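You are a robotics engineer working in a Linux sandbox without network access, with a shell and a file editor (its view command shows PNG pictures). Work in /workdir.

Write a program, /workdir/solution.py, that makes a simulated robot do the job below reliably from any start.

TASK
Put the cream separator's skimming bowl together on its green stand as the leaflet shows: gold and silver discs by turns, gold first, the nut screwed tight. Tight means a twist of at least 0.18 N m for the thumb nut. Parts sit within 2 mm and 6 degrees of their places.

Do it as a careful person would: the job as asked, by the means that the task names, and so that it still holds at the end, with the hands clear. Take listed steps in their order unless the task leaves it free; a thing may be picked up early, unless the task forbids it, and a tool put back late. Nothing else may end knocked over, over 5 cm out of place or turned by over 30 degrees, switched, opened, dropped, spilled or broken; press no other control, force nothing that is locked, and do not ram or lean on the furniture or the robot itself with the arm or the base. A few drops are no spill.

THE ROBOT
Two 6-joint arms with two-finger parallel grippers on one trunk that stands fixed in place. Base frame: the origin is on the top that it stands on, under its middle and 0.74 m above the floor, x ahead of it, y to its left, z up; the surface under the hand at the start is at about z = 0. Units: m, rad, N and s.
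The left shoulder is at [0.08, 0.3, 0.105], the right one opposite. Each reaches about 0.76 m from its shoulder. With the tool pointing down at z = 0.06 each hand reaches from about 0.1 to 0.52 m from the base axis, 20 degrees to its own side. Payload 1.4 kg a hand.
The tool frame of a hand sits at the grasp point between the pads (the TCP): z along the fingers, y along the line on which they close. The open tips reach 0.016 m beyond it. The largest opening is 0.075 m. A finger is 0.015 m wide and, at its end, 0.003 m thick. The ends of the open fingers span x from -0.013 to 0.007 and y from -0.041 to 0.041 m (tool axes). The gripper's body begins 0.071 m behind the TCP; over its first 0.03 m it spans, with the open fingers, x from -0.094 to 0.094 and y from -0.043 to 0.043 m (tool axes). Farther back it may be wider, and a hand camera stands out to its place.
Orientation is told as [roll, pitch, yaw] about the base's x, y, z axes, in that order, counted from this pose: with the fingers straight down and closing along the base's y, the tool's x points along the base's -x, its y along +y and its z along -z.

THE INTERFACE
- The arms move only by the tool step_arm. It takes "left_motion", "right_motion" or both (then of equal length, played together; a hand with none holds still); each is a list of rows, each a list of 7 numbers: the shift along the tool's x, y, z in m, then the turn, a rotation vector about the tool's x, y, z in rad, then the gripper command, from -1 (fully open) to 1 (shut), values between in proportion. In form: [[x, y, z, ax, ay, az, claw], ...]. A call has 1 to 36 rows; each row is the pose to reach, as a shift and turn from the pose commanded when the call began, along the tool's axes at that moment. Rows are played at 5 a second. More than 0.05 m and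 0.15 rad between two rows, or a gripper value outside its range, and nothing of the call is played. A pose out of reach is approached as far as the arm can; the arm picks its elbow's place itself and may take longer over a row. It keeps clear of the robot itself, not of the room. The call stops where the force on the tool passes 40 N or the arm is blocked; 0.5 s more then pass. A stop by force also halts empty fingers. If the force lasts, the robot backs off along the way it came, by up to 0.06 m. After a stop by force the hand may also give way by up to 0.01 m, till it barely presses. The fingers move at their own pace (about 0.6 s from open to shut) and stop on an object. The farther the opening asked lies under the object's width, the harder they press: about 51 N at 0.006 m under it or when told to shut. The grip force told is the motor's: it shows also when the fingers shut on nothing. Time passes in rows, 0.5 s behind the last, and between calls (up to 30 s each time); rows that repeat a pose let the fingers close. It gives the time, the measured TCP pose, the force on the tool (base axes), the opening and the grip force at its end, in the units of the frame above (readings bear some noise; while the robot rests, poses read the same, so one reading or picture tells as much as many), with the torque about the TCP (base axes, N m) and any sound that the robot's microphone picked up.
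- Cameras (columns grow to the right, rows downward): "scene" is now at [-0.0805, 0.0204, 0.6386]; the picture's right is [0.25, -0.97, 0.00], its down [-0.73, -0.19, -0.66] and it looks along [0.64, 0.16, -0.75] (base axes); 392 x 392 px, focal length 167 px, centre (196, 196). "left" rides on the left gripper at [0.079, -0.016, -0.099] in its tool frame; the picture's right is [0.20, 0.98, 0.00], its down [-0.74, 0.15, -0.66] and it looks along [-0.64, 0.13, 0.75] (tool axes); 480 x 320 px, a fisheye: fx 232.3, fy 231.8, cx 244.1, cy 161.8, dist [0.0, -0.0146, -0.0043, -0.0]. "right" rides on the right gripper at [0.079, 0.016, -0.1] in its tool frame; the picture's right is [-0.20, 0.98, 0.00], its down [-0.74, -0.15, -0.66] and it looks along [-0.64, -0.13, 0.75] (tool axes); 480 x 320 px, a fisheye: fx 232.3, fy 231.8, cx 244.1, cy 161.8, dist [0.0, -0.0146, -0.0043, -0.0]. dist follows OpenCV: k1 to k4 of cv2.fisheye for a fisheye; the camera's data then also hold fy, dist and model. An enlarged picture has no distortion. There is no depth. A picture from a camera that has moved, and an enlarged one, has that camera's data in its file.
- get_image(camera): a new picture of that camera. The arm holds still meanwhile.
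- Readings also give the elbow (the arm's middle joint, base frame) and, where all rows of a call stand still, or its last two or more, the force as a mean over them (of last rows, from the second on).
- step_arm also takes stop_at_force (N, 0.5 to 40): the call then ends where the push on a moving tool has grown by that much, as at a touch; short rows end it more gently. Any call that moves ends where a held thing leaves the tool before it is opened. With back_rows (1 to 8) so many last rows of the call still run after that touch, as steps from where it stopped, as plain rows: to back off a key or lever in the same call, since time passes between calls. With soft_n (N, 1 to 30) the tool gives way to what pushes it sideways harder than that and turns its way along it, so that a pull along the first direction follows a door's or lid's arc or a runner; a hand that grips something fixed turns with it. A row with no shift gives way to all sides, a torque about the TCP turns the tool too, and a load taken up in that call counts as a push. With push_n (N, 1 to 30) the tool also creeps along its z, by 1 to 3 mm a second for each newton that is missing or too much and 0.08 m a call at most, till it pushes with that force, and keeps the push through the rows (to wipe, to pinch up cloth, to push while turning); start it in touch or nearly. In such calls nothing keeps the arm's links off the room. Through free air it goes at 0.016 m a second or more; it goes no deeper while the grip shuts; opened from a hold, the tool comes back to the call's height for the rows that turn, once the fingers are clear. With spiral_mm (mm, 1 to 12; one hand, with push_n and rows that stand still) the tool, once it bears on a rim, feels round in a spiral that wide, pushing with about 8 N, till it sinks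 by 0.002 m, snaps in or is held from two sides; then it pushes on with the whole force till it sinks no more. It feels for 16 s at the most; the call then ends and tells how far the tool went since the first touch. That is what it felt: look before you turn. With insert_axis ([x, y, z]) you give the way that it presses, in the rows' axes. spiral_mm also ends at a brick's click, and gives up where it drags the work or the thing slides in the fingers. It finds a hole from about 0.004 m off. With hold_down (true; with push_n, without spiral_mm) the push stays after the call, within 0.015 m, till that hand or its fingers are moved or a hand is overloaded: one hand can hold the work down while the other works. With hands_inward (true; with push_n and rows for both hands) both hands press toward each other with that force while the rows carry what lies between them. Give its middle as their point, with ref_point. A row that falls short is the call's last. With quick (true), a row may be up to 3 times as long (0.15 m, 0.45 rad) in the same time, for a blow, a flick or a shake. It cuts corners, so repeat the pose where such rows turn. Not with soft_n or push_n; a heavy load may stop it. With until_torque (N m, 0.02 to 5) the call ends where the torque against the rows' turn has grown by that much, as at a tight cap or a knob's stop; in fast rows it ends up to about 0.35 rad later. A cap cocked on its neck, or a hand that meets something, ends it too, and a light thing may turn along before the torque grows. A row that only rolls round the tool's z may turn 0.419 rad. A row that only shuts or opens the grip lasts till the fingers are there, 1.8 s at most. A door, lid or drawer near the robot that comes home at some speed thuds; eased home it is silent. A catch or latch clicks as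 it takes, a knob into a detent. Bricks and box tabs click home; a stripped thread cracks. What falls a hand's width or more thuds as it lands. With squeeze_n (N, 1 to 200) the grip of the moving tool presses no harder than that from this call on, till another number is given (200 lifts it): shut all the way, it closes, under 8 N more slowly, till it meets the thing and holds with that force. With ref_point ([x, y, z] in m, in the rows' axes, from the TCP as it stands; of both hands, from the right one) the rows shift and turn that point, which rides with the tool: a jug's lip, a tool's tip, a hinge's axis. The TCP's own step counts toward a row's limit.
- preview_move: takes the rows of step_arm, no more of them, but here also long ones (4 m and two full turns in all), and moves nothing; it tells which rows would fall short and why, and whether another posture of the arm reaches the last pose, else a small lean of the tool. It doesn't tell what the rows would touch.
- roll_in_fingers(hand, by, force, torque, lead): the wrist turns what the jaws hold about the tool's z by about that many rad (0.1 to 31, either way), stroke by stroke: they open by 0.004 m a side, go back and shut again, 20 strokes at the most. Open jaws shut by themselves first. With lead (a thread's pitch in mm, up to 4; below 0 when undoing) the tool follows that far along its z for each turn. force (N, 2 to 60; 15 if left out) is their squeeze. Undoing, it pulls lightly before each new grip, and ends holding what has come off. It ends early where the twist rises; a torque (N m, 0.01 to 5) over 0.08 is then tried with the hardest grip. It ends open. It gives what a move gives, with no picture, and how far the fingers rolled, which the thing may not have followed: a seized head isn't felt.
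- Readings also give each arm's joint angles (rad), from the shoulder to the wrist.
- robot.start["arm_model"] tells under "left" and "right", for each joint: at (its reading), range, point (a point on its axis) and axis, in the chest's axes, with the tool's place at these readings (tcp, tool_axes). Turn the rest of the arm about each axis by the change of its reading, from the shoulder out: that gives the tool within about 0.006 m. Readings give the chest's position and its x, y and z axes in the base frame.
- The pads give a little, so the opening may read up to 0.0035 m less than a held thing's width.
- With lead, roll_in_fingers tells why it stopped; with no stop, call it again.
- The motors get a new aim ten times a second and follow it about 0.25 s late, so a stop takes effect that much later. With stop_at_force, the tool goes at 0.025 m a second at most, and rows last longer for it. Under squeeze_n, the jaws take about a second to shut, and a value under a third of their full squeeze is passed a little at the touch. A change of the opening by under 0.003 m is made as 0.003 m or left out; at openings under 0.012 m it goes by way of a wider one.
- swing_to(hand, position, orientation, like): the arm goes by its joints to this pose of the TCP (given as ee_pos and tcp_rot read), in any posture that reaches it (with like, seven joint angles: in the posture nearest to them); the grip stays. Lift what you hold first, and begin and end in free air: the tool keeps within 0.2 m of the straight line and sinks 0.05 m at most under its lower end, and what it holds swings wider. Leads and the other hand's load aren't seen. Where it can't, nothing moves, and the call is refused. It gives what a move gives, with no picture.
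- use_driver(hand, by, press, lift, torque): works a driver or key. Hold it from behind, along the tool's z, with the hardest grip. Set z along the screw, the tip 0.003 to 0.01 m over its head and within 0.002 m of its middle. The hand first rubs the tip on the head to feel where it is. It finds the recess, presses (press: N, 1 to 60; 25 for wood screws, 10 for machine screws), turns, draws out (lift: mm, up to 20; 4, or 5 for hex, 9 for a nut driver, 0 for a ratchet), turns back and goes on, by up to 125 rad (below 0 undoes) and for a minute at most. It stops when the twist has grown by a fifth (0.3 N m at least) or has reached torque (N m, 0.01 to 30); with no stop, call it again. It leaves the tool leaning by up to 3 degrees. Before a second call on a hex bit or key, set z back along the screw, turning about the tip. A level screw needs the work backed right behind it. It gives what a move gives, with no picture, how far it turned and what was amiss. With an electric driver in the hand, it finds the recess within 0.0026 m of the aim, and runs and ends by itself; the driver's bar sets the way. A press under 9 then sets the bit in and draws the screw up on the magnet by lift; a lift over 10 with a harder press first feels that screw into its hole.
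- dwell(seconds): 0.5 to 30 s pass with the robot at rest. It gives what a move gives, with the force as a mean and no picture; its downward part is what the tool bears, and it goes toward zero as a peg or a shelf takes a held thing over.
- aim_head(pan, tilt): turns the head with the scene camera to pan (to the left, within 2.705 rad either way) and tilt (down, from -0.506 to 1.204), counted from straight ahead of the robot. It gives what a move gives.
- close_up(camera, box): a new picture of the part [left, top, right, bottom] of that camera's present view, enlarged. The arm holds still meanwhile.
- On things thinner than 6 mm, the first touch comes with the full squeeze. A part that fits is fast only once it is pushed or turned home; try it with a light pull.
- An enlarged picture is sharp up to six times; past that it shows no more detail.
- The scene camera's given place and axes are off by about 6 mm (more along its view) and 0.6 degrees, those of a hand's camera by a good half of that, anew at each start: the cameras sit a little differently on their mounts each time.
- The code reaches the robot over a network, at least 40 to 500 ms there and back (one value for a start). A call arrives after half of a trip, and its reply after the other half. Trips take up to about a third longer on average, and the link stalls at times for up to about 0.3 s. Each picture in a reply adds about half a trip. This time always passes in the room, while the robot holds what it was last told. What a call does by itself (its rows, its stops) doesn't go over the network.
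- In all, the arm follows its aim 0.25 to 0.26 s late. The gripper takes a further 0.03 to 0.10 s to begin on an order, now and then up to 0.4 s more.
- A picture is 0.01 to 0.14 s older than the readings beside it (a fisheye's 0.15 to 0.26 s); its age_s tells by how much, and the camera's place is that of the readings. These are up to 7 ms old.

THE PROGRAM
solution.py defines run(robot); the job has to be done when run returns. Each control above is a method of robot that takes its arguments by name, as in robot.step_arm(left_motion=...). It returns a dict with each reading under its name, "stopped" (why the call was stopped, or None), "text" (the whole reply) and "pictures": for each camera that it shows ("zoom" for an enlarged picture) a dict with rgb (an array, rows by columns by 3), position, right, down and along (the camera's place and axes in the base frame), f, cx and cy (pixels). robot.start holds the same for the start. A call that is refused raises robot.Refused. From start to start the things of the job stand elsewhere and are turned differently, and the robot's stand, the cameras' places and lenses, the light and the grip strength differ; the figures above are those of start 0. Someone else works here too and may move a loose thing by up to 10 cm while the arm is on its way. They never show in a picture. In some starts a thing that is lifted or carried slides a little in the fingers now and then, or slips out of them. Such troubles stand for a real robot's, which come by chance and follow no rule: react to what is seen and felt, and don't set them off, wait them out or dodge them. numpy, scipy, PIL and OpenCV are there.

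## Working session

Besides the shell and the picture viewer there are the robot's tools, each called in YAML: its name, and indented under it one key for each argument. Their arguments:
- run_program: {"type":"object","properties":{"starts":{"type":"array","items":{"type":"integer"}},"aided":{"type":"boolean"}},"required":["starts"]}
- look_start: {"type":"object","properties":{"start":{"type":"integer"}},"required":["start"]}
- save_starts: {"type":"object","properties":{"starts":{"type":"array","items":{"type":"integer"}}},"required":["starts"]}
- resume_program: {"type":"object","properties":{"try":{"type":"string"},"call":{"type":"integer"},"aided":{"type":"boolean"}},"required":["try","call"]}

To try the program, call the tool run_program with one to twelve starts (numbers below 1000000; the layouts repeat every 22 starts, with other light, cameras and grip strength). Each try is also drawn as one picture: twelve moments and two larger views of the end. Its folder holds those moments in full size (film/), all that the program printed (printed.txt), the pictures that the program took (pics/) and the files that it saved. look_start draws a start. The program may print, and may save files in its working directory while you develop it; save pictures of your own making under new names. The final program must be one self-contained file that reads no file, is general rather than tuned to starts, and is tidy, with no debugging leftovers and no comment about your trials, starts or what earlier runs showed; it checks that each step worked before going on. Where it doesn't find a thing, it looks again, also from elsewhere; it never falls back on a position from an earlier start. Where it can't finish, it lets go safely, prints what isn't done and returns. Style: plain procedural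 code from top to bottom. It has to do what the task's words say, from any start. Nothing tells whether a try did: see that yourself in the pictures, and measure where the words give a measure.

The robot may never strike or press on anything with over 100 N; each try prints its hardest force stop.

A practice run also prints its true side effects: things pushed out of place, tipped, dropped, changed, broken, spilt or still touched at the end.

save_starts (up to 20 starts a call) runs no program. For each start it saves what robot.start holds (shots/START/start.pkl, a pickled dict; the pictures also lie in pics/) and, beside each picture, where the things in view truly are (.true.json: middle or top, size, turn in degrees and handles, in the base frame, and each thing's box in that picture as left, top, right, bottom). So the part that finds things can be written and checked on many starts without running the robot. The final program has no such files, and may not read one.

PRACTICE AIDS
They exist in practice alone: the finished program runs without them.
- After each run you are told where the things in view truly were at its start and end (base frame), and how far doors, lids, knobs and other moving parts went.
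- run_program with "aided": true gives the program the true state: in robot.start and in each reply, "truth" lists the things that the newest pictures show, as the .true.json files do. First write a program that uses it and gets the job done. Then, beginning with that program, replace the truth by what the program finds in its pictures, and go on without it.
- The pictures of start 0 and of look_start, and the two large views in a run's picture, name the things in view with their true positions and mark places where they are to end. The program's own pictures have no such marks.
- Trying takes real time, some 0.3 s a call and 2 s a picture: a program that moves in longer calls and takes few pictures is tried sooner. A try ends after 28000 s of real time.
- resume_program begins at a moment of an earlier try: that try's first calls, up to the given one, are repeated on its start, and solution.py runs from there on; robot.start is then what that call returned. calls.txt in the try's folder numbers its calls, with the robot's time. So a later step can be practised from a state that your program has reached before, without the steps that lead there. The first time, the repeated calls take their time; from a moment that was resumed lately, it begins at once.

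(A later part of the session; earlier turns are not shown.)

run_program:
  starts: [58,64,29,23,37,47]
  aided: false

```text
start 58: the program ran to its end; ended at 777 s after 353 calls; force stops 0; side effects: none; picture: runs/036_start58/film.png
truly, at the start (base frame, m): bowl stand middle [0.426, 0.028, 0.061], turned 72.0 degrees; rubber ring middle [0.242, -0.212, 0.02], turned -94.0 degrees; distributor middle [0.342, -0.205, 0.037], turned 88.0 degrees; studded disc middle [0.276, 0.303, 0.026], turned -89.0 degrees; plain disc middle [0.367, 0.214, 0.026], turned -49.0 degrees; studded disc middle [0.457, 0.215, 0.026], turned -9.0 degrees; plain disc middle [0.277, 0.213, 0.026], turned 31.0 degrees; studded disc middle [0.177, -0.207, 0.012], turned -85.0 degrees; plain disc middle [0.456, 0.305, 0.026], turned 111.0 degrees; studded disc middle [0.366, 0.304, 0.026], turned 151.0 degrees; plain disc middle [0.338, -0.128, 0.026], turned -174.0 degrees; dividing disc middle [0.427, -0.135, 0.033], turned -94.0 degrees; bowl hood middle [0.411, -0.259, 0.042], turned -88.0 degrees; thumb nut middle [0.296, -0.297, 0.015], turned -94.0 degrees; disc board middle [0.366, 0.259, 0.019], turned -89.0 degrees; hood board middle [0.332, -0.214, 0.019], turned -94.0 degrees
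truly, at the end (base frame, m): bowl stand middle [0.427, 0.028, 0.061], turned 71.0 degrees; studded disc middle [0.427, 0.028, 0.066], turned -147.0 degrees; plain disc middle [0.428, 0.028, 0.069], turned -71.0 degrees; studded disc middle [0.428, 0.028, 0.059], turned -34.0 degrees; plain disc middle [0.428, 0.028, 0.076], turned 6.0 degrees; plain disc middle [0.428, 0.028, 0.062], turned 73.0 degrees; studded disc middle [0.427, 0.027, 0.052], turned 111.0 degrees; bowl hood middle [0.427, 0.028, 0.074], turned -57.0 degrees; thumb nut middle [0.427, 0.028, 0.115], turned -80.0 degrees; green t-shirt middle [0.442, 0.518, 0.038], its own corners (two of the hem, then the upper outer ends) [[0.372, 0.519, 0.006], [0.429, 0.518, 0.005], [0.469, 0.424, 0.005], [0.382, 0.6, 0.009]], the middle of its top edge [0.534, 0.512, 0.006], 21% lying open; wash pan middle [0.435, 0.515, 0.038], turned -90.0 degrees; disc board middle [0.366, 0.259, 0.019], turned -89.0 degrees; hood board middle [0.332, -0.214, 0.019], turned -94.0 degrees
Trying again: a pose was out of reach
Trying again: a pose was out of reach
Trying again: a pose was out of reach
Trying again: the nut is not between the fingers
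The bowl is together and its nut is tight.

start 64: the program ran to its end; ended at 570 s after 293 calls; force stops 0; side effects: none; picture: runs/036_start64/film.png
truly, at the start (base frame, m): bowl stand middle [0.388, 0.049, 0.061], turned 98.0 degrees; rubber ring middle [0.287, -0.214, 0.02], turned -90.0 degrees; distributor middle [0.382, -0.214, 0.037], turned -90.0 degrees; studded disc middle [0.235, 0.309, 0.014], turned -172.0 degrees; plain disc middle [0.377, 0.213, 0.026], turned -50.0 degrees; studded disc middle [0.467, 0.213, 0.026], turned -10.0 degrees; plain disc middle [0.287, 0.213, 0.026], turned 30.0 degrees; studded disc middle [0.223, -0.118, 0.013], turned 116.0 degrees; plain disc middle [0.467, 0.303, 0.026], turned 110.0 degrees; studded disc middle [0.377, 0.303, 0.026], turned 150.0 degrees; plain disc middle [0.321, -0.147, 0.016], turned -88.0 degrees; dividing disc middle [0.467, -0.124, 0.033], turned -90.0 degrees; bowl hood middle [0.526, -0.289, 0.039], turned -130.0 degrees; thumb nut middle [0.361, -0.276, 0.015], turned -10.0 degrees; disc board middle [0.377, 0.258, 0.019], turned -90.0 degrees; hood board middle [0.377, -0.21, 0.019], turned -90.0 degrees
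truly, at the end (base frame, m): bowl stand middle [0.388, 0.049, 0.061], turned 98.0 degrees; studded disc middle [0.388, 0.05, 0.073], turned 108.0 degrees; plain disc middle [0.388, 0.049, 0.055], turned -72.0 degrees; studded disc middle [0.388, 0.049, 0.052], turned -36.0 degrees; plain disc middle [0.388, 0.05, 0.062], turned 12.0 degrees; plain disc middle [0.388, 0.05, 0.069], turned 63.0 degrees; studded disc middle [0.388, 0.05, 0.059], turned 104.0 degrees; dividing disc middle [0.389, 0.05, 0.087], turned -67.0 degrees; bowl hood middle [0.388, 0.05, 0.074], turned -88.0 degrees; thumb nut middle [0.388, 0.049, 0.115], turned -2.0 degrees; green t-shirt middle [0.442, 0.518, 0.038], its own corners (two of the hem, then the upper outer ends) [[0.372, 0.519, 0.006], [0.429, 0.518, 0.005], [0.469, 0.424, 0.005], [0.382, 0.6, 0.009]], the middle of its top edge [0.534, 0.512, 0.006], 21% lying open; wash pan middle [0.435, 0.515, 0.038], turned -90.0 degrees; disc board middle [0.377, 0.258, 0.019], turned -90.0 degrees; hood board middle [0.377, -0.21, 0.019], turned -90.0 degrees
The bowl is together and its nut is tight.

start 29: the program ran to its end; ended at 658 s after 301 calls; force stops 0; side effects: none; picture: runs/036_start29/film.png
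truly, at the start (base frame, m): bowl stand middle [0.422, 0.079, 0.061], turned -103.0 degrees; rubber ring middle [0.265, -0.175, 0.02], turned -89.0 degrees; distributor middle [0.462, -0.174, 0.037], turned -109.0 degrees; studded disc middle [0.225, 0.363, 0.014], turned -128.0 degrees; plain disc middle [0.368, 0.258, 0.026], turned -46.0 degrees; studded disc middle [0.458, 0.264, 0.026], turned -6.0 degrees; plain disc middle [0.284, 0.188, 0.012], turned 26.0 degrees; studded disc middle [0.22, -0.029, 0.012], turned -147.0 degrees; plain disc middle [0.452, 0.354, 0.026], turned 114.0 degrees; studded disc middle [0.362, 0.348, 0.026], turned 154.0 degrees; plain disc middle [0.319, -0.122, 0.016], turned -43.0 degrees; dividing disc middle [0.444, -0.083, 0.033], turned -89.0 degrees; bowl hood middle [0.241, -0.271, 0.042], turned 15.0 degrees; thumb nut middle [0.356, -0.243, 0.015], turned 132.0 degrees; disc board middle [0.365, 0.303, 0.019], turned -86.0 degrees; hood board middle [0.355, -0.17, 0.019], turned -89.0 degrees
truly, at the end (base frame, m): bowl stand middle [0.423, 0.08, 0.061], turned -103.0 degrees; rubber ring middle [0.423, 0.08, 0.038], turned -59.0 degrees; studded disc middle [0.424, 0.08, 0.073], turned 72.0 degrees; plain disc middle [0.424, 0.08, 0.062], turned -72.0 degrees; studded disc middle [0.423, 0.08, 0.052], turned -35.0 degrees; plain disc middle [0.423, 0.08, 0.069], turned 95.0 degrees; plain disc middle [0.423, 0.079, 0.055], turned 73.0 degrees; studded disc middle [0.423, 0.08, 0.059], turned 111.0 degrees; dividing disc middle [0.422, 0.08, 0.087], turned -103.0 degrees; bowl hood middle [0.422, 0.08, 0.074], turned 51.0 degrees; thumb nut middle [0.423, 0.08, 0.115], turned 130.0 degrees; green t-shirt middle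 [0.442, 0.568, 0.038], its own corners (two of the hem, then the upper outer ends) [[0.372, 0.569, 0.006], [0.429, 0.568, 0.005], [0.469, 0.474, 0.005], [0.382, 0.65, 0.009]], the middle of its top edge [0.534, 0.562, 0.006], 21% lying open; wash pan middle [0.435, 0.565, 0.038], turned -90.0 degrees; disc board middle [0.365, 0.303, 0.019], turned -86.0 degrees; hood board middle [0.355, -0.17, 0.019], turned -89.0 degrees
Trying again: stopped in row 13 (left hand): the held thing left the tool; the commanded pose is now the measured one
The bowl is together and its nut is tight.

start 23: the program ran to its end; ended at 748 s after 336 calls; force stops 0; side effects: none; picture: runs/036_start23/film.png
truly, at the start (base frame, m): bowl stand middle [0.37, 0.042, 0.061], turned -94.0 degrees; rubber ring middle [0.215, -0.213, 0.02], turned -92.0 degrees; distributor middle [0.405, -0.207, 0.037], turned 120.0 degrees; studded disc middle [0.235, 0.294, 0.026], turned -90.0 degrees; plain disc middle [0.326, 0.205, 0.026], turned -50.0 degrees; studded disc middle [0.416, 0.206, 0.026], turned -10.0 degrees; plain disc middle [0.219, 0.152, 0.014], turned -20.0 degrees; studded disc middle [0.165, -0.066, 0.012], turned 172.0 degrees; plain disc middle [0.466, 0.296, 0.015], turned 180.0 degrees; studded disc middle [0.325, 0.295, 0.026], turned 150.0 degrees; plain disc middle [0.31, -0.081, 0.014], turned 174.0 degrees; dividing disc middle [0.398, -0.129, 0.033], turned -92.0 degrees; bowl hood middle [0.395, -0.292, 0.042], turned -79.0 degrees; thumb nut middle [0.298, -0.269, 0.015], turned 179.0 degrees; disc board middle [0.326, 0.25, 0.019], turned -90.0 degrees; hood board middle [0.305, -0.212, 0.019], turned -92.0 degrees
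truly, at the end (base frame, m): bowl stand middle [0.314, 0.048, 0.061], turned -95.0 degrees; studded disc middle [0.315, 0.048, 0.066], turned -173.0 degrees; plain disc middle [0.315, 0.048, 0.055], turned -75.0 degrees; studded disc middle [0.315, 0.048, 0.059], turned -38.0 degrees; plain disc middle [0.315, 0.048, 0.062], turned -3.0 degrees; plain disc middle [0.315, 0.048, 0.076], turned 144.0 degrees; studded disc middle [0.314, 0.047, 0.052], turned 105.0 degrees; dividing disc middle [0.315, 0.048, 0.087], turned -56.0 degrees; bowl hood middle [0.314, 0.049, 0.074], turned -31.0 degrees; thumb nut middle [0.314, 0.048, 0.115], turned -169.0 degrees; green t-shirt middle [0.392, 0.518, 0.038], its own corners (two of the hem, then the upper outer ends) [[0.322, 0.519, 0.006], [0.379, 0.518, 0.005], [0.419, 0.424, 0.005], [0.332, 0.6, 0.009]], the middle of its top edge [0.484, 0.512, 0.006], 21% lying open; wash pan middle [0.385, 0.515, 0.038], turned -90.0 degrees; disc board middle [0.326, 0.25, 0.019], turned -90.0 degrees; hood board middle [0.306, -0.212, 0.019], turned -92.0 degrees
Trying again: the stand is not where it was
The bowl is together and its nut is tight.

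start 37: the program ran to its end; ended at 639 s after 310 calls; force stops 0; side effects: none; picture: runs/036_start37/film.png
truly, at the start (base frame, m): bowl stand middle [0.38, 0.044, 0.061], turned 104.0 degrees; rubber ring middle [0.273, -0.198, 0.02], turned -88.0 degrees; distributor middle [0.368, -0.195, 0.037], turned -88.0 degrees; studded disc middle [0.287, 0.303, 0.026], turned -90.0 degrees; plain disc middle [0.377, 0.213, 0.026], turned -50.0 degrees; studded disc middle [0.467, 0.213, 0.026], turned -10.0 degrees; plain disc middle [0.287, 0.213, 0.026], turned 30.0 degrees; studded disc middle [0.21, -0.119, 0.013], turned 23.0 degrees; plain disc middle [0.528, 0.301, 0.013], turned 35.0 degrees; studded disc middle [0.377, 0.303, 0.026], turned 150.0 degrees; plain disc middle [0.31, -0.092, 0.016], turned -168.0 degrees; dividing disc middle [0.443, -0.148, 0.023], turned -75.0 degrees; bowl hood middle [0.511, -0.298, 0.038], turned 63.0 degrees; thumb nut middle [0.371, -0.271, 0.015], turned -168.0 degrees; disc board middle [0.377, 0.258, 0.019], turned -90.0 degrees; hood board middle [0.363, -0.191, 0.019], turned -88.0 degrees
truly, at the end (base frame, m): bowl stand middle [0.381, 0.044, 0.061], turned 103.0 degrees; rubber ring middle [0.381, 0.044, 0.038], turned -66.0 degrees; studded disc middle [0.382, 0.044, 0.066], turned -142.0 degrees; plain disc middle [0.381, 0.044, 0.055], turned -70.0 degrees; studded disc middle [0.382, 0.044, 0.059], turned -36.0 degrees; plain disc middle [0.382, 0.044, 0.062], turned 12.0 degrees; plain disc middle [0.382, 0.044, 0.076], turned 6.0 degrees; studded disc middle [0.381, 0.044, 0.052], turned 110.0 degrees; bowl hood middle [0.381, 0.044, 0.074], turned 103.0 degrees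; thumb nut middle [0.381, 0.044, 0.115], turned -139.0 degrees; green t-shirt middle [0.442, 0.518, 0.038], its own corners (two of the hem, then the upper outer ends) [[0.372, 0.519, 0.006], [0.429, 0.518, 0.005], [0.469, 0.424, 0.005], [0.382, 0.6, 0.009]], the middle of its top edge [0.534, 0.512, 0.006], 21% lying open; wash pan middle [0.435, 0.515, 0.038], turned -90.0 degrees; disc board middle [0.378, 0.258, 0.019], turned -90.0 degrees; hood board middle [0.361, -0.192, 0.019], turned -88.0 degrees
The bowl is together and its nut is tight.

start 47: the program ran to its end; ended at 720 s after 343 calls; force stops 0; side effects: none; picture: runs/036_start47/film.png
truly, at the start (base frame, m): bowl stand middle [0.42, 0.065, 0.061], turned -98.0 degrees; rubber ring middle [0.287, -0.214, 0.02], turned -90.0 degrees; distributor middle [0.286, -0.048, 0.029], turned -54.0 degrees; studded disc middle [0.243, 0.318, 0.016], turned -93.0 degrees; plain disc middle [0.377, 0.213, 0.026], turned -50.0 degrees; studded disc middle [0.467, 0.213, 0.026], turned -10.0 degrees; plain disc middle [0.287, 0.213, 0.026], turned 30.0 degrees; studded disc middle [0.221, -0.142, 0.012], turned 30.0 degrees; plain disc middle [0.504, 0.317, 0.016], turned 40.0 degrees; studded disc middle [0.377, 0.303, 0.026], turned 150.0 degrees; plain disc middle [0.377, -0.124, 0.026], turned -170.0 degrees; dividing disc middle [0.474, -0.187, 0.023], turned -86.0 degrees; bowl hood middle [0.493, -0.353, 0.038], turned 65.0 degrees; thumb nut middle [0.401, -0.29, 0.015], turned -1.0 degrees; disc board middle [0.377, 0.258, 0.019], turned -90.0 degrees; hood board middle [0.377, -0.21, 0.019], turned -90.0 degrees
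truly, at the end (base frame, m): bowl stand middle [0.421, 0.065, 0.061], turned -98.0 degrees; studded disc middle [0.421, 0.065, 0.073], turned -161.0 degrees; plain disc middle [0.421, 0.065, 0.069], turned -66.0 degrees; studded disc middle [0.421, 0.066, 0.059], turned -30.0 degrees; plain disc middle [0.421, 0.065, 0.055], turned 18.0 degrees; plain disc middle [0.422, 0.065, 0.076], turned -60.0 degrees; studded disc middle [0.421, 0.066, 0.052], turned 118.0 degrees; bowl hood middle [0.422, 0.065, 0.074], turned 113.0 degrees; thumb nut middle [0.421, 0.065, 0.115], turned -1.0 degrees; green t-shirt middle [0.442, 0.518, 0.038], its own corners (two of the hem, then the upper outer ends) [[0.372, 0.519, 0.006], [0.429, 0.518, 0.005], [0.469, 0.424, 0.005], [0.382, 0.6, 0.009]], the middle of its top edge [0.534, 0.512, 0.006], 21% lying open; wash pan middle [0.435, 0.515, 0.038], turned -90.0 degrees; disc board middle [0.377, 0.259, 0.019], turned -90.0 degrees; hood board middle [0.377, -0.211, 0.019], turned -90.0 degrees
Trying again: the disc is not where it was
Trying again: stopped in row 4 (left hand): the held thing left the tool; the commanded pose is now the measured one
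The bowl is together and its nut is tight.
```

View /workdir/runs/036_start58/film.png

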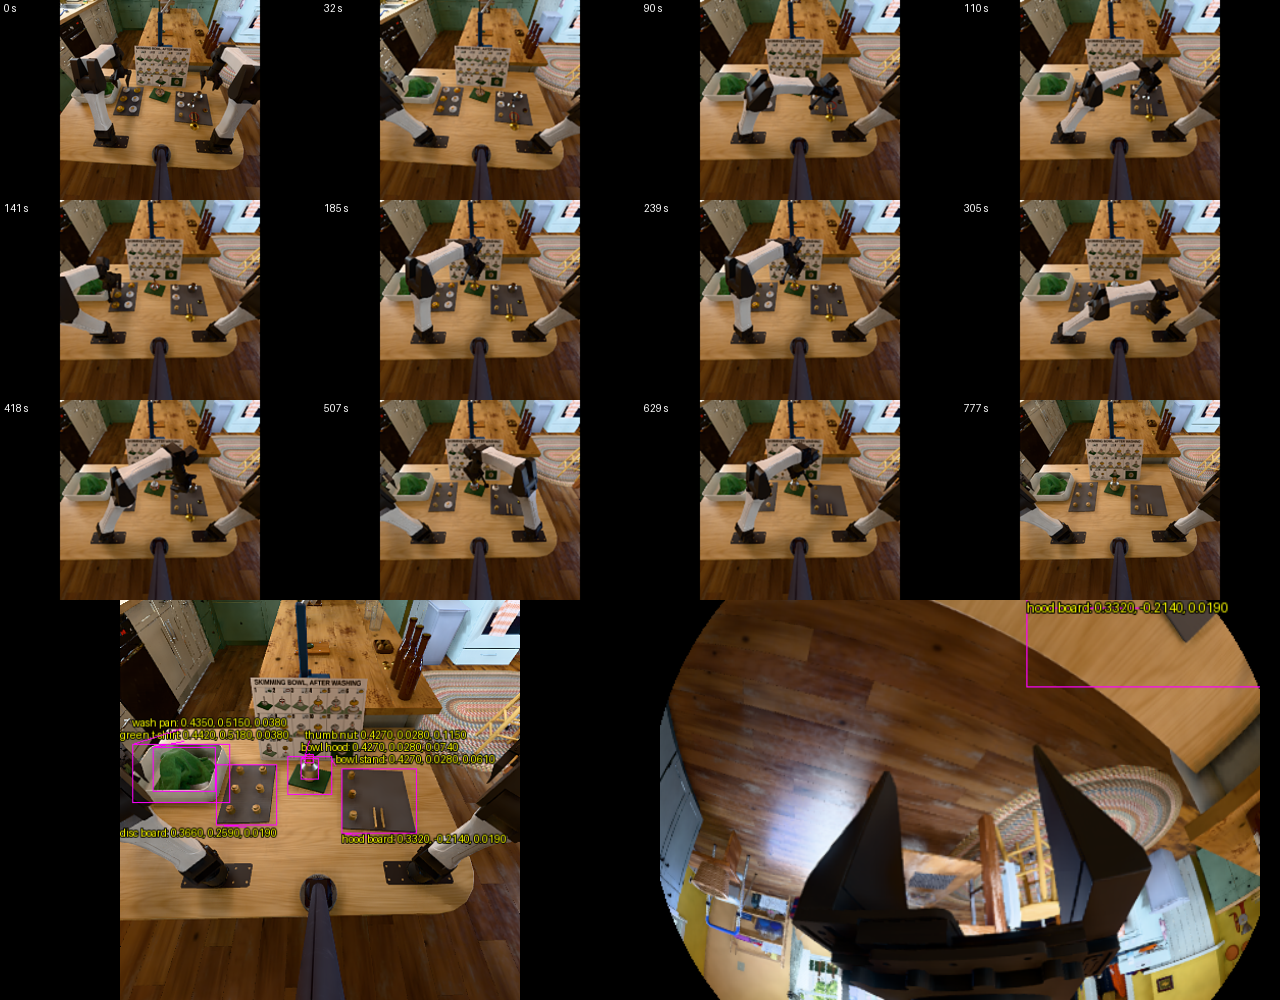

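View /workdir/runs/036_start23/film.png

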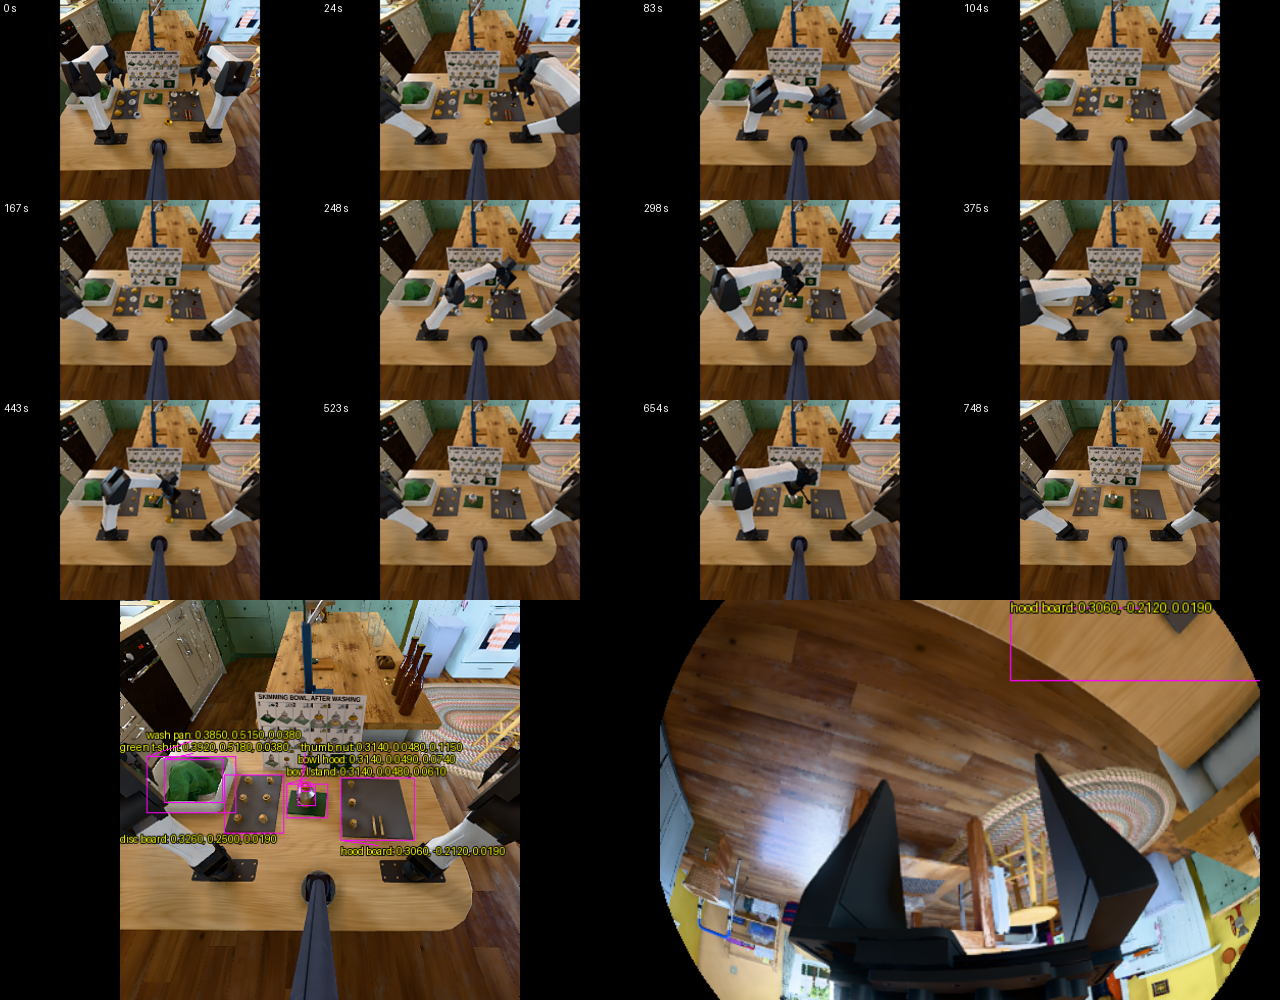

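```bash
cd /workdir; ls runs/036_start58; head -5 runs/036_start58/calls.txt; cat tmp/pics.py; grep -n -i "stop\|reach" runs/036_start58/calls.txt | cut -c1-220 | head -20
```

```text
calls.txt
film
film.png
pics
printed.txt
solution.py
1 0.1 s close_up
2 8.3 s step_arm
3 8.4 s close_up
4 16.6 s step_arm
5 16.7 s close_up
import sys,glob,re,json
from PIL import Image, ImageDraw
# pics.py RUN cols size calls...  : montage of the close-ups of these calls (ranges a-b), hand cameras only unless 'h' given
run,cols,size=sys.argv[1],int(sys.argv[2]),int(sys.argv[3])
def pic_calls(run):
    calls=[l.split() for l in open(f'runs/{run}/calls.txt')]
    cu=[(int(c[0]),float(c[1])) for c in calls if c[3]=='close_up']
    files=sorted(glob.glob(f'runs/{run}/pics/*_zoom.png'))
    assert len(cu)==len(files),(len(cu),len(files))
    return {c:(f,t) for (c,t),f in zip(cu,files)}
m=pic_calls(run); want=[]
for a in sys.argv[4:]:
    if a=='h': continue
    lo,_,hi=a.partition('-'); want+=[c for c in range(int(lo),int(hi or lo)+1) if c in m]
ims=[]
for c in want:
    f,t=m[c]; j=json.load(open(f[:-3]+'json'))
    if j['position'][2]>0.5 and 'h' not in sys.argv: continue
    im=Image.open(f).convert('RGB').resize((size,size),Image.LANCZOS); ImageDraw.Draw(im).text((3,3),f'{c} {t}s',fill=(255,255,0)); ims.append(im)
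M=Image.new('RGB',(size*cols,size*((len(ims)+cols-1)//cols)))
for k,i in enumerate(ims): M.paste(i,((k%cols)*size,(k//cols)*size))
M.save('tmp/a.png'); print(len(ims))
```

```bash
cd /workdir && awk '$2>280 && $2<520' runs/036_start58/calls.txt | awk '{printf "%s:%s:%s  ", $1,$2,substr($4,1,5)}' | fold -w 200; echo; python tmp/pics.py 036_start58 8 160 140-215
```

```text
132:283.4:step_  133:283.5:close  134:285.1:step_  135:286.7:step_  136:288.1:step_  137:291.1:step_  138:291.2:close  139:293.8:step_  140:293.9:close  141:295.8:step_  142:296.8:step_  143:298.2:ste
p_  144:298.2:close  145:305.0:step_  146:305.1:close  147:309.4:step_  148:309.5:close  149:310.9:step_  150:311.9:step_  151:313.3:step_  152:319.8:step_  153:322.2:step_  154:323.3:aim_h  155:323.4
:close  156:323.5:close  157:323.7:close  158:323.8:close  159:323.9:close  160:324.1:close  161:359.9:step_  162:362.8:step_  163:362.9:close  164:367.3:step_  165:367.4:close  166:368.7:step_  167:3
69.7:step_  168:371.1:step_  169:377.7:step_  170:380.1:step_  171:381.1:aim_h  172:381.2:close  173:381.4:close  174:381.5:close  175:381.6:close  176:381.8:close  177:381.9:close  178:417.9:step_  1
79:420.7:step_  180:420.8:close  181:425.5:step_  182:425.6:close  183:427.3:step_  184:427.4:close  185:429.2:step_  186:429.3:close  187:430.7:step_  188:431.7:step_  189:433.1:step_  190:439.6:step
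_  191:442.0:step_  192:443.1:aim_h  193:443.2:close  194:443.3:close  195:443.5:close  196:443.6:close  197:443.7:close  198:443.9:close  199:479.8:step_  200:482.3:step_  201:482.4:close  202:487.9:
step_  203:488.0:close  204:492.2:step_  205:492.3:close  206:493.8:step_  207:495.4:step_  208:496.8:step_  209:501.9:step_  210:502.0:close  211:504.6:step_  212:504.7:close  213:507.0:step_  214:50
7.1:close  215:508.9:step_  216:510.5:step_  217:511.9:step_  218:512.0:close  219:517.0:step_  220:517.1:close  
16
```

View /workdir/tmp/a.png

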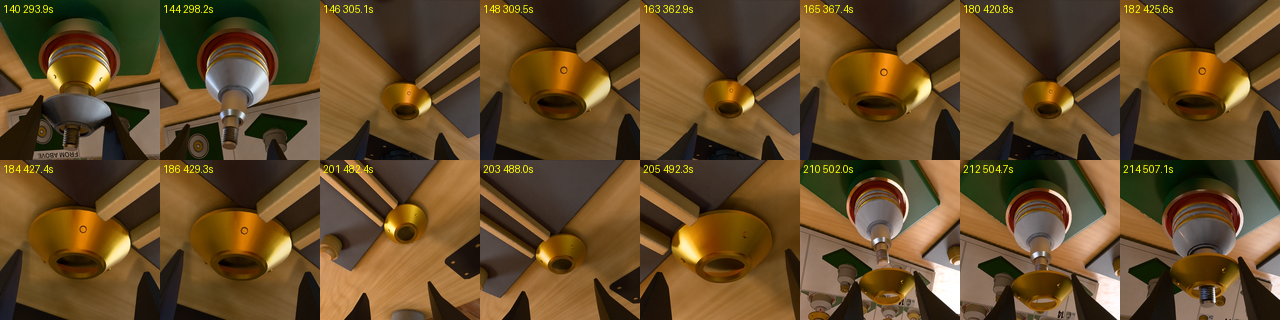

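```bash
cd /workdir && awk '$2>575' runs/036_start58/calls.txt | awk '{printf "%s:%s:%s  ", $1,$2,substr($4,1,5)}' | fold -w 200; echo; python tmp/pics.py 036_start58 8 160 255-353; cp tmp/a.png tmp/b.png; awk '$2<170' runs/036_start23/calls.txt | awk '{printf "%s:%s:%s  ", $1,$2,substr($4,1,5)}' | fold -w 200; python tmp/pics.py 036_start23 8 160 10-62 h
```

```text
256:576.8:step_  257:576.9:close  258:579.5:step_  259:579.6:close  260:581.6:step_  261:581.7:close  262:583.5:step_  263:583.6:close  264:586.2:step_  265:587.7:step_  266:589.1:step_  267:589.2:clo
se  268:596.1:step_  269:604.0:step_  270:605.4:step_  271:605.5:close  272:609.1:step_  273:609.2:close  274:610.9:step_  275:611.0:close  276:612.6:step_  277:614.4:step_  278:615.8:step_  279:619.6
:step_  280:619.7:close  281:621.6:step_  282:621.7:close  283:623.6:step_  284:623.7:close  285:625.8:step_  286:628.8:step_  287:632.4:step_  288:635.5:step_  289:639.6:step_  290:642.6:step_  291:6
46.2:step_  292:646.3:close  293:649.6:step_  294:653.4:step_  295:656.4:step_  296:660.4:step_  297:663.4:step_  298:667.0:step_  299:670.0:step_  300:674.8:step_  301:677.8:step_  302:681.4:step_  3
03:681.5:close  304:684.7:step_  305:688.7:step_  306:691.8:step_  307:696.2:step_  308:699.2:step_  309:703.6:step_  310:706.6:step_  311:711.0:step_  312:714.1:step_  313:717.4:step_  314:717.4:clos
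e  315:720.7:step_  316:725.1:step_  317:727.7:step_  318:728.9:step_  319:729.7:step_  320:730.5:step_  321:731.9:step_  322:734.7:step_  323:734.8:close  324:738.2:step_  325:738.3:close  326:741.8:
step_  327:741.9:close  328:743.2:step_  329:744.8:step_  330:747.0:step_  331:750.2:step_  332:750.3:close  333:753.0:step_  334:754.5:step_  335:755.5:step_  336:756.5:step_  337:757.5:step_  338:75
8.5:step_  339:759.4:step_  340:760.4:step_  341:761.4:step_  342:762.4:step_  343:763.4:step_  344:764.4:step_  345:765.4:step_  346:766.5:step_  347:767.5:step_  348:768.5:step_  349:769.5:step_  35
0:770.3:step_  351:771.7:step_  352:771.8:close  353:777.0:step_  
19
1:0.1:close  2:8.2:step_  3:8.5:close  4:16.8:step_  5:16.9:close  6:24.2:step_  7:24.4:close  8:31.4:step_  9:32.7:aim_h  10:32.9:close  11:33.1:close  12:33.4:close  13:33.7:close  14:33.9:close  15
:34.2:close  16:71.6:step_  17:71.8:close  18:77.9:step_  19:78.1:close  20:83.3:step_  21:83.5:close  22:85.1:step_  23:87.5:step_  24:89.0:step_  25:92.9:step_  26:93.1:close  27:98.5:step_  28:103.
0:step_  29:104.3:aim_h  30:104.5:close  31:104.8:close  32:105.0:close  33:105.3:close  34:105.6:close  35:105.9:close  36:144.1:step_  37:145.5:step_  38:147.8:step_  39:148.9:step_  40:150.4:step_ 
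 41:154.7:step_  42:154.8:close  43:166.8:step_  44:168.0:aim_h  45:168.2:close  46:168.5:close  47:168.8:close  48:169.0:close  49:169.3:close  50:169.6:close  27
```

View /workdir/tmp/b.png

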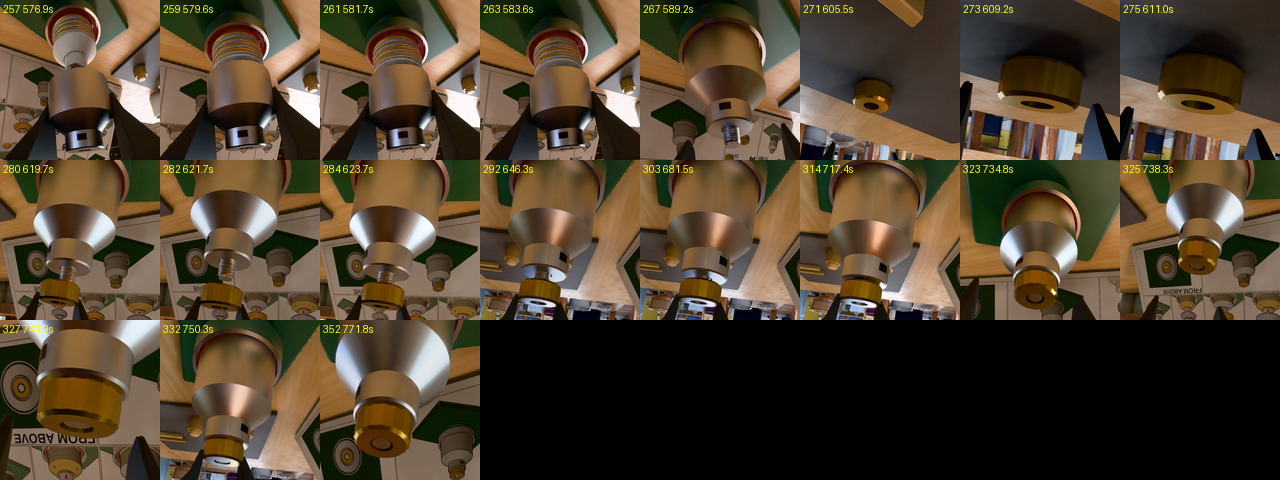

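View /workdir/tmp/a.png

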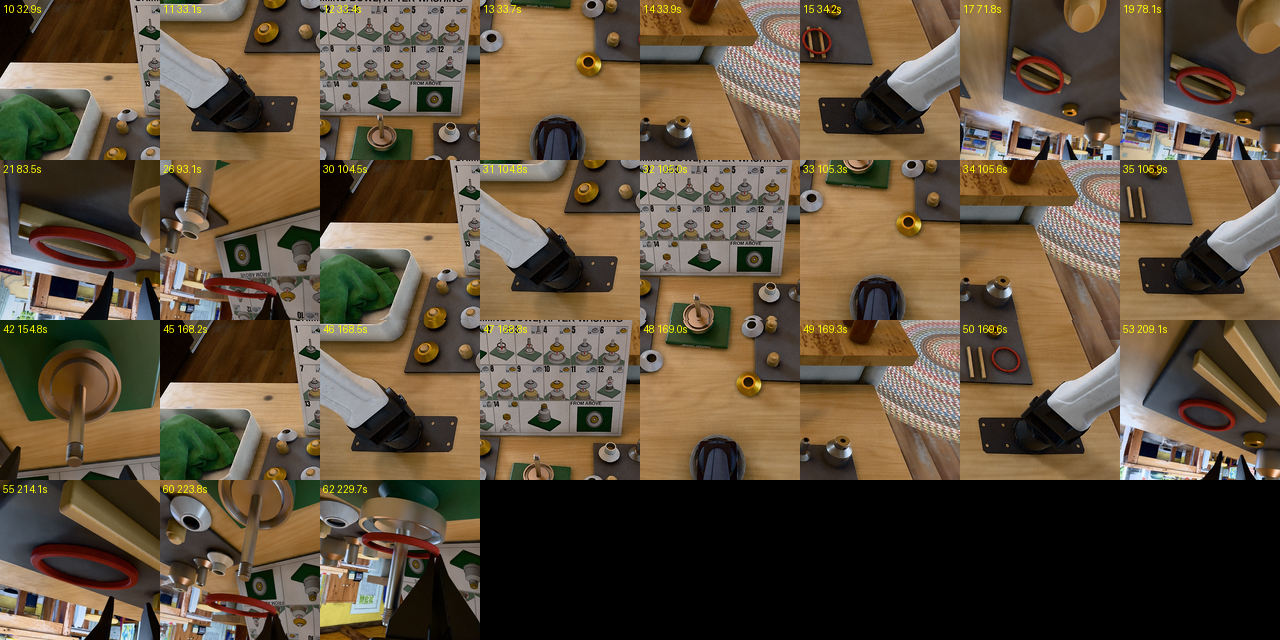

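run_program:
  starts: [94,26,31,56,52,49]
  aided: false

```text
start 94: the program ran to its end; ended at 781 s after 321 calls; force stops 0; side effects: none; picture: runs/037_start94/film.png
truly, at the start (base frame, m): bowl stand middle [0.415, 0.027, 0.061], turned -73.0 degrees; rubber ring middle [0.269, -0.223, 0.02], turned -86.0 degrees; distributor middle [0.358, -0.224, 0.037], turned 2.0 degrees; studded disc middle [0.287, 0.303, 0.026], turned -90.0 degrees; plain disc middle [0.377, 0.213, 0.026], turned -50.0 degrees; studded disc middle [0.467, 0.213, 0.026], turned -10.0 degrees; plain disc middle [0.287, 0.213, 0.026], turned 30.0 degrees; studded disc middle [0.228, -0.088, 0.013], turned 91.0 degrees; plain disc middle [0.467, 0.303, 0.026], turned 110.0 degrees; studded disc middle [0.377, 0.303, 0.026], turned 150.0 degrees; plain disc middle [0.313, -0.131, 0.016], turned -4.0 degrees; dividing disc middle [0.394, -0.113, 0.023], turned -9.0 degrees; bowl hood middle [0.487, -0.275, 0.042], turned 33.0 degrees; thumb nut middle [0.315, -0.297, 0.015], turned -75.0 degrees; disc board middle [0.377, 0.258, 0.019], turned -90.0 degrees; hood board middle [0.359, -0.212, 0.019], turned -86.0 degrees
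truly, at the end (base frame, m): bowl stand middle [0.415, 0.028, 0.061], turned -73.0 degrees; studded disc middle [0.415, 0.028, 0.066], turned -136.0 degrees; plain disc middle [0.415, 0.029, 0.076], turned -53.0 degrees; studded disc middle [0.415, 0.028, 0.052], turned -35.0 degrees; plain disc middle [0.415, 0.028, 0.055], turned 17.0 degrees; plain disc middle [0.415, 0.028, 0.062], turned 64.0 degrees; studded disc middle [0.415, 0.028, 0.059], turned 103.0 degrees; bowl hood middle [0.415, 0.028, 0.074], turned 72.0 degrees; thumb nut middle [0.415, 0.028, 0.115], turned -74.0 degrees; green t-shirt middle [0.442, 0.518, 0.038], its own corners (two of the hem, then the upper outer ends) [[0.372, 0.519, 0.006], [0.429, 0.518, 0.005], [0.469, 0.424, 0.005], [0.382, 0.6, 0.009]], the middle of its top edge [0.534, 0.512, 0.006], 21% lying open; wash pan middle [0.435, 0.515, 0.038], turned -90.0 degrees; disc board middle [0.377, 0.258, 0.019], turned -90.0 degrees; hood board middle [0.359, -0.212, 0.019], turned -86.0 degrees
Trying again: stopped in row 8 (left hand): the held thing left the tool; the commanded pose is now the measured one
The bowl is together and its nut is tight.

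start 26: the program ran to its end; ended at 616 s after 299 calls; force stops 0; side effects: none; picture: runs/037_start26/film.png
truly, at the start (base frame, m): bowl stand middle [0.357, 0.035, 0.061], turned -143.0 degrees; rubber ring middle [0.287, -0.214, 0.02], turned -90.0 degrees; distributor middle [0.423, -0.206, 0.037], turned 165.0 degrees; studded disc middle [0.28, 0.306, 0.026], turned -96.0 degrees; plain disc middle [0.36, 0.207, 0.026], turned -56.0 degrees; studded disc middle [0.45, 0.199, 0.026], turned -16.0 degrees; plain disc middle [0.271, 0.216, 0.026], turned 24.0 degrees; studded disc middle [0.22, -0.124, 0.012], turned 138.0 degrees; plain disc middle [0.459, 0.288, 0.026], turned 104.0 degrees; studded disc middle [0.369, 0.297, 0.026], turned 144.0 degrees; plain disc middle [0.377, -0.124, 0.026], turned -170.0 degrees; dividing disc middle [0.467, -0.124, 0.033], turned -90.0 degrees; bowl hood middle [0.474, -0.321, 0.042], turned 62.0 degrees; thumb nut middle [0.347, -0.295, 0.015], turned -90.0 degrees; disc board middle [0.365, 0.252, 0.019], turned -96.0 degrees; hood board middle [0.377, -0.21, 0.019], turned -90.0 degrees
truly, at the end (base frame, m): bowl stand middle [0.357, 0.035, 0.061], turned -143.0 degrees; studded disc middle [0.357, 0.035, 0.066], turned -161.0 degrees; plain disc middle [0.356, 0.035, 0.062], turned -81.0 degrees; studded disc middle [0.357, 0.035, 0.059], turned -46.0 degrees; plain disc middle [0.357, 0.035, 0.076], turned -15.0 degrees; plain disc middle [0.357, 0.035, 0.055], turned 64.0 degrees; studded disc middle [0.356, 0.035, 0.052], turned 101.0 degrees; dividing disc middle [0.356, 0.035, 0.087], turned -44.0 degrees; bowl hood middle [0.356, 0.035, 0.074], turned 106.0 degrees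; thumb nut middle [0.357, 0.035, 0.115], turned -74.0 degrees; green t-shirt middle [0.442, 0.518, 0.038], its own corners (two of the hem, then the upper outer ends) [[0.372, 0.519, 0.006], [0.429, 0.518, 0.005], [0.469, 0.424, 0.005], [0.382, 0.6, 0.009]], the middle of its top edge [0.534, 0.512, 0.006], 21% lying open; wash pan middle [0.435, 0.515, 0.038], turned -90.0 degrees; disc board middle [0.365, 0.252, 0.019], turned -96.0 degrees; hood board middle [0.377, -0.21, 0.019], turned -90.0 degrees
The bowl is together and its nut is tight.

start 31: the program ran to its end; ended at 562 s after 293 calls; force stops 0; side effects: none; picture: runs/037_start31/film.png
truly, at the start (base frame, m): bowl stand middle [0.434, 0.023, 0.061], turned -100.0 degrees; rubber ring middle [0.287, -0.214, 0.02], turned -90.0 degrees; distributor middle [0.328, -0.124, 0.037], turned -75.0 degrees; studded disc middle [0.287, 0.303, 0.026], turned -90.0 degrees; plain disc middle [0.377, 0.213, 0.026], turned -50.0 degrees; studded disc middle [0.467, 0.213, 0.026], turned -10.0 degrees; plain disc middle [0.287, 0.213, 0.026], turned 30.0 degrees; studded disc middle [0.247, -0.141, 0.016], turned 112.0 degrees; plain disc middle [0.467, 0.303, 0.026], turned 110.0 degrees; studded disc middle [0.377, 0.303, 0.026], turned 150.0 degrees; plain disc middle [0.305, -0.047, 0.008], turned 2.0 degrees; dividing disc middle [0.467, -0.124, 0.033], turned -90.0 degrees; bowl hood middle [0.508, -0.227, 0.042], turned 68.0 degrees; thumb nut middle [0.347, -0.295, 0.015], turned -90.0 degrees; disc board middle [0.377, 0.258, 0.019], turned -90.0 degrees; hood board middle [0.377, -0.21, 0.019], turned -90.0 degrees
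truly, at the end (base frame, m): bowl stand middle [0.434, 0.023, 0.061], turned -100.0 degrees; rubber ring middle [0.435, 0.024, 0.038], turned -53.0 degrees; studded disc middle [0.435, 0.024, 0.066], turned -146.0 degrees; plain disc middle [0.435, 0.024, 0.062], turned -71.0 degrees; studded disc middle [0.435, 0.023, 0.052], turned -33.0 degrees; plain disc middle [0.435, 0.023, 0.055], turned 16.0 degrees; plain disc middle [0.435, 0.024, 0.069], turned 64.0 degrees; studded disc middle [0.434, 0.024, 0.059], turned 104.0 degrees; plain disc middle [0.435, 0.024, 0.076], turned 21.0 degrees; dividing disc middle [0.435, 0.023, 0.087], turned -51.0 degrees; bowl hood middle [0.435, 0.023, 0.074], turned 109.0 degrees; thumb nut middle [0.434, 0.023, 0.115], turned -90.0 degrees; green t-shirt middle [0.442, 0.518, 0.038], its own corners (two of the hem, then the upper outer ends) [[0.372, 0.519, 0.006], [0.429, 0.518, 0.005], [0.469, 0.424, 0.005], [0.382, 0.6, 0.009]], the middle of its top edge [0.534, 0.512, 0.006], 21% lying open; wash pan middle [0.435, 0.515, 0.038], turned -90.0 degrees; disc board middle [0.377, 0.258, 0.019], turned -90.0 degrees; hood board middle [0.377, -0.21, 0.019], turned -90.0 degrees
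The bowl is together and its nut is tight.

start 56: the program ran to its end; ended at 854 s after 391 calls; force stops 0; side effects: none; picture: runs/037_start56/film.png
truly, at the start (base frame, m): bowl stand middle [0.392, 0.014, 0.061], turned -23.0 degrees; rubber ring middle [0.287, -0.214, 0.02], turned -90.0 degrees; distributor middle [0.382, -0.214, 0.037], turned -90.0 degrees; studded disc middle [0.243, 0.332, 0.014], turned -5.0 degrees; plain disc middle [0.371, 0.215, 0.026], turned -50.0 degrees; studded disc middle [0.461, 0.215, 0.026], turned -10.0 degrees; plain disc middle [0.281, 0.214, 0.026], turned 30.0 degrees; studded disc middle [0.229, -0.035, 0.008], turned -115.0 degrees; plain disc middle [0.5, 0.311, 0.016], turned -63.0 degrees; studded disc middle [0.371, 0.305, 0.026], turned 150.0 degrees; plain disc middle [0.377, -0.124, 0.026], turned -170.0 degrees; dividing disc middle [0.467, -0.124, 0.033], turned -90.0 degrees; bowl hood middle [0.495, -0.234, 0.042], turned 140.0 degrees; thumb nut middle [0.329, -0.286, 0.015], turned -147.0 degrees; disc board middle [0.371, 0.26, 0.019], turned -90.0 degrees; hood board middle [0.377, -0.21, 0.019], turned -90.0 degrees
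truly, at the end (base frame, m): bowl stand middle [0.392, 0.015, 0.061], turned -23.0 degrees; studded disc middle [0.393, 0.016, 0.065], turned -154.0 degrees; plain disc middle [0.393, 0.015, 0.062], turned -74.0 degrees; studded disc middle [0.394, 0.015, 0.059], turned -37.0 degrees; plain disc middle [0.393, 0.015, 0.069], turned 12.0 degrees; plain disc middle [0.393, 0.015, 0.076], turned -135.0 degrees; studded disc middle [0.392, 0.015, 0.052], turned 109.0 degrees; dividing disc middle [0.392, 0.015, 0.087], turned -139.0 degrees; bowl hood middle [0.393, 0.015, 0.075], turned 175.0 degrees; thumb nut middle [0.391, 0.019, 0.123], turned -57.0 degrees; green t-shirt middle [0.442, 0.518, 0.038], its own corners (two of the hem, then the upper outer ends) [[0.372, 0.519, 0.006], [0.429, 0.518, 0.005], [0.469, 0.424, 0.005], [0.382, 0.6, 0.009]], the middle of its top edge [0.534, 0.512, 0.006], 21% lying open; wash pan middle [0.435, 0.515, 0.038], turned -90.0 degrees; disc board middle [0.372, 0.26, 0.019], turned -90.0 degrees; hood board middle [0.377, -0.21, 0.019], turned -90.0 degrees
Trying again: the nut does not sit on the thread
Trying again: the nut does not sit on the thread
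Trying again: the nut is not where it was
Trying again: the nut does not lie as it did
Stopped: no nut is to be found. Not done: nut

start 52: the program ran to its end; ended at 624 s after 310 calls; force stops 0; side effects: none; picture: runs/037_start52/film.png
truly, at the start (base frame, m): bowl stand middle [0.381, 0.042, 0.061], turned -110.0 degrees; rubber ring middle [0.287, -0.205, 0.02], turned -90.0 degrees; distributor middle [0.382, -0.205, 0.037], turned -90.0 degrees; studded disc middle [0.222, 0.309, 0.014], turned 117.0 degrees; plain disc middle [0.364, 0.205, 0.026], turned -45.0 degrees; studded disc middle [0.454, 0.212, 0.026], turned -5.0 degrees; plain disc middle [0.275, 0.198, 0.026], turned 35.0 degrees; studded disc middle [0.219, -0.086, 0.012], turned -52.0 degrees; plain disc middle [0.447, 0.302, 0.026], turned 115.0 degrees; studded disc middle [0.357, 0.295, 0.026], turned 155.0 degrees; plain disc middle [0.376, -0.115, 0.026], turned -170.0 degrees; dividing disc middle [0.466, -0.115, 0.033], turned -90.0 degrees; bowl hood middle [0.474, -0.314, 0.042], turned 111.0 degrees; thumb nut middle [0.347, -0.286, 0.015], turned -90.0 degrees; disc board middle [0.361, 0.25, 0.019], turned -85.0 degrees; hood board middle [0.377, -0.201, 0.019], turned -90.0 degrees
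truly, at the end (base frame, m): bowl stand middle [0.382, 0.041, 0.061], turned -109.0 degrees; studded disc middle [0.382, 0.041, 0.073], turned 62.0 degrees; plain disc middle [0.383, 0.041, 0.062], turned -66.0 degrees; studded disc middle [0.383, 0.041, 0.059], turned -33.0 degrees; plain disc middle [0.382, 0.041, 0.076], turned 15.0 degrees; plain disc middle [0.382, 0.041, 0.069], turned 73.0 degrees; studded disc middle [0.383, 0.042, 0.052], turned 114.0 degrees; dividing disc middle [0.382, 0.041, 0.087], turned -57.0 degrees; bowl hood middle [0.382, 0.041, 0.074], turned 155.0 degrees; thumb nut middle [0.382, 0.041, 0.115], turned -104.0 degrees; green t-shirt middle [0.442, 0.518, 0.038], its own corners (two of the hem, then the upper outer ends) [[0.372, 0.519, 0.006], [0.429, 0.518, 0.005], [0.469, 0.424, 0.005], [0.382, 0.6, 0.009]], the middle of its top edge [0.534, 0.512, 0.006], 21% lying open; wash pan middle [0.435, 0.515, 0.038], turned -90.0 degrees; disc board middle [0.361, 0.25, 0.019], turned -85.0 degrees; hood board middle [0.377, -0.201, 0.019], turned -90.0 degrees
Trying again: the nut does not lie as it did
The bowl is together and its nut is tight.

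start 49: the program ran to its end; ended at 662 s after 312 calls; force stops 0; side effects: none; picture: runs/037_start49/film.png
truly, at the start (base frame, m): bowl stand middle [0.385, 0.03, 0.061], turned 139.0 degrees; rubber ring middle [0.287, -0.214, 0.02], turned -90.0 degrees; distributor middle [0.382, -0.214, 0.037], turned -90.0 degrees; studded disc middle [0.287, 0.303, 0.026], turned -90.0 degrees; plain disc middle [0.377, 0.213, 0.026], turned -50.0 degrees; studded disc middle [0.462, 0.172, 0.016], turned 164.0 degrees; plain disc middle [0.287, 0.213, 0.026], turned 30.0 degrees; studded disc middle [0.226, -0.097, 0.012], turned -157.0 degrees; plain disc middle [0.467, 0.303, 0.026], turned 110.0 degrees; studded disc middle [0.377, 0.303, 0.026], turned 150.0 degrees; plain disc middle [0.377, -0.124, 0.026], turned -170.0 degrees; dividing disc middle [0.467, -0.124, 0.033], turned -90.0 degrees; bowl hood middle [0.423, -0.3, 0.042], turned -57.0 degrees; thumb nut middle [0.347, -0.295, 0.015], turned -90.0 degrees; disc board middle [0.377, 0.258, 0.019], turned -90.0 degrees; hood board middle [0.377, -0.21, 0.019], turned -90.0 degrees
truly, at the end (base frame, m): bowl stand middle [0.385, 0.03, 0.061], turned 138.0 degrees; rubber ring middle [0.385, 0.03, 0.038], turned -58.0 degrees; studded disc middle [0.386, 0.031, 0.059], turned -149.0 degrees; plain disc middle [0.385, 0.031, 0.062], turned -73.0 degrees; studded disc middle [0.385, 0.032, 0.073], turned -176.0 degrees; plain disc middle [0.385, 0.032, 0.069], turned 12.0 degrees; plain disc middle [0.385, 0.032, 0.076], turned 61.0 degrees; studded disc middle [0.385, 0.031, 0.052], turned 99.0 degrees; dividing disc middle [0.385, 0.031, 0.087], turned -67.0 degrees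; bowl hood middle [0.385, 0.03, 0.074], turned -21.0 degrees; thumb nut middle [0.385, 0.03, 0.115], turned -78.0 degrees; green t-shirt middle [0.442, 0.518, 0.038], its own corners (two of the hem, then the upper outer ends) [[0.372, 0.519, 0.006], [0.429, 0.518, 0.005], [0.469, 0.424, 0.005], [0.382, 0.6, 0.009]], the middle of its top edge [0.534, 0.512, 0.006], 21% lying open; wash pan middle [0.435, 0.515, 0.038], turned -90.0 degrees; disc board middle [0.377, 0.258, 0.019], turned -90.0 degrees; hood board middle [0.377, -0.21, 0.019], turned -90.0 degrees
The bowl is together and its nut is tight.
```

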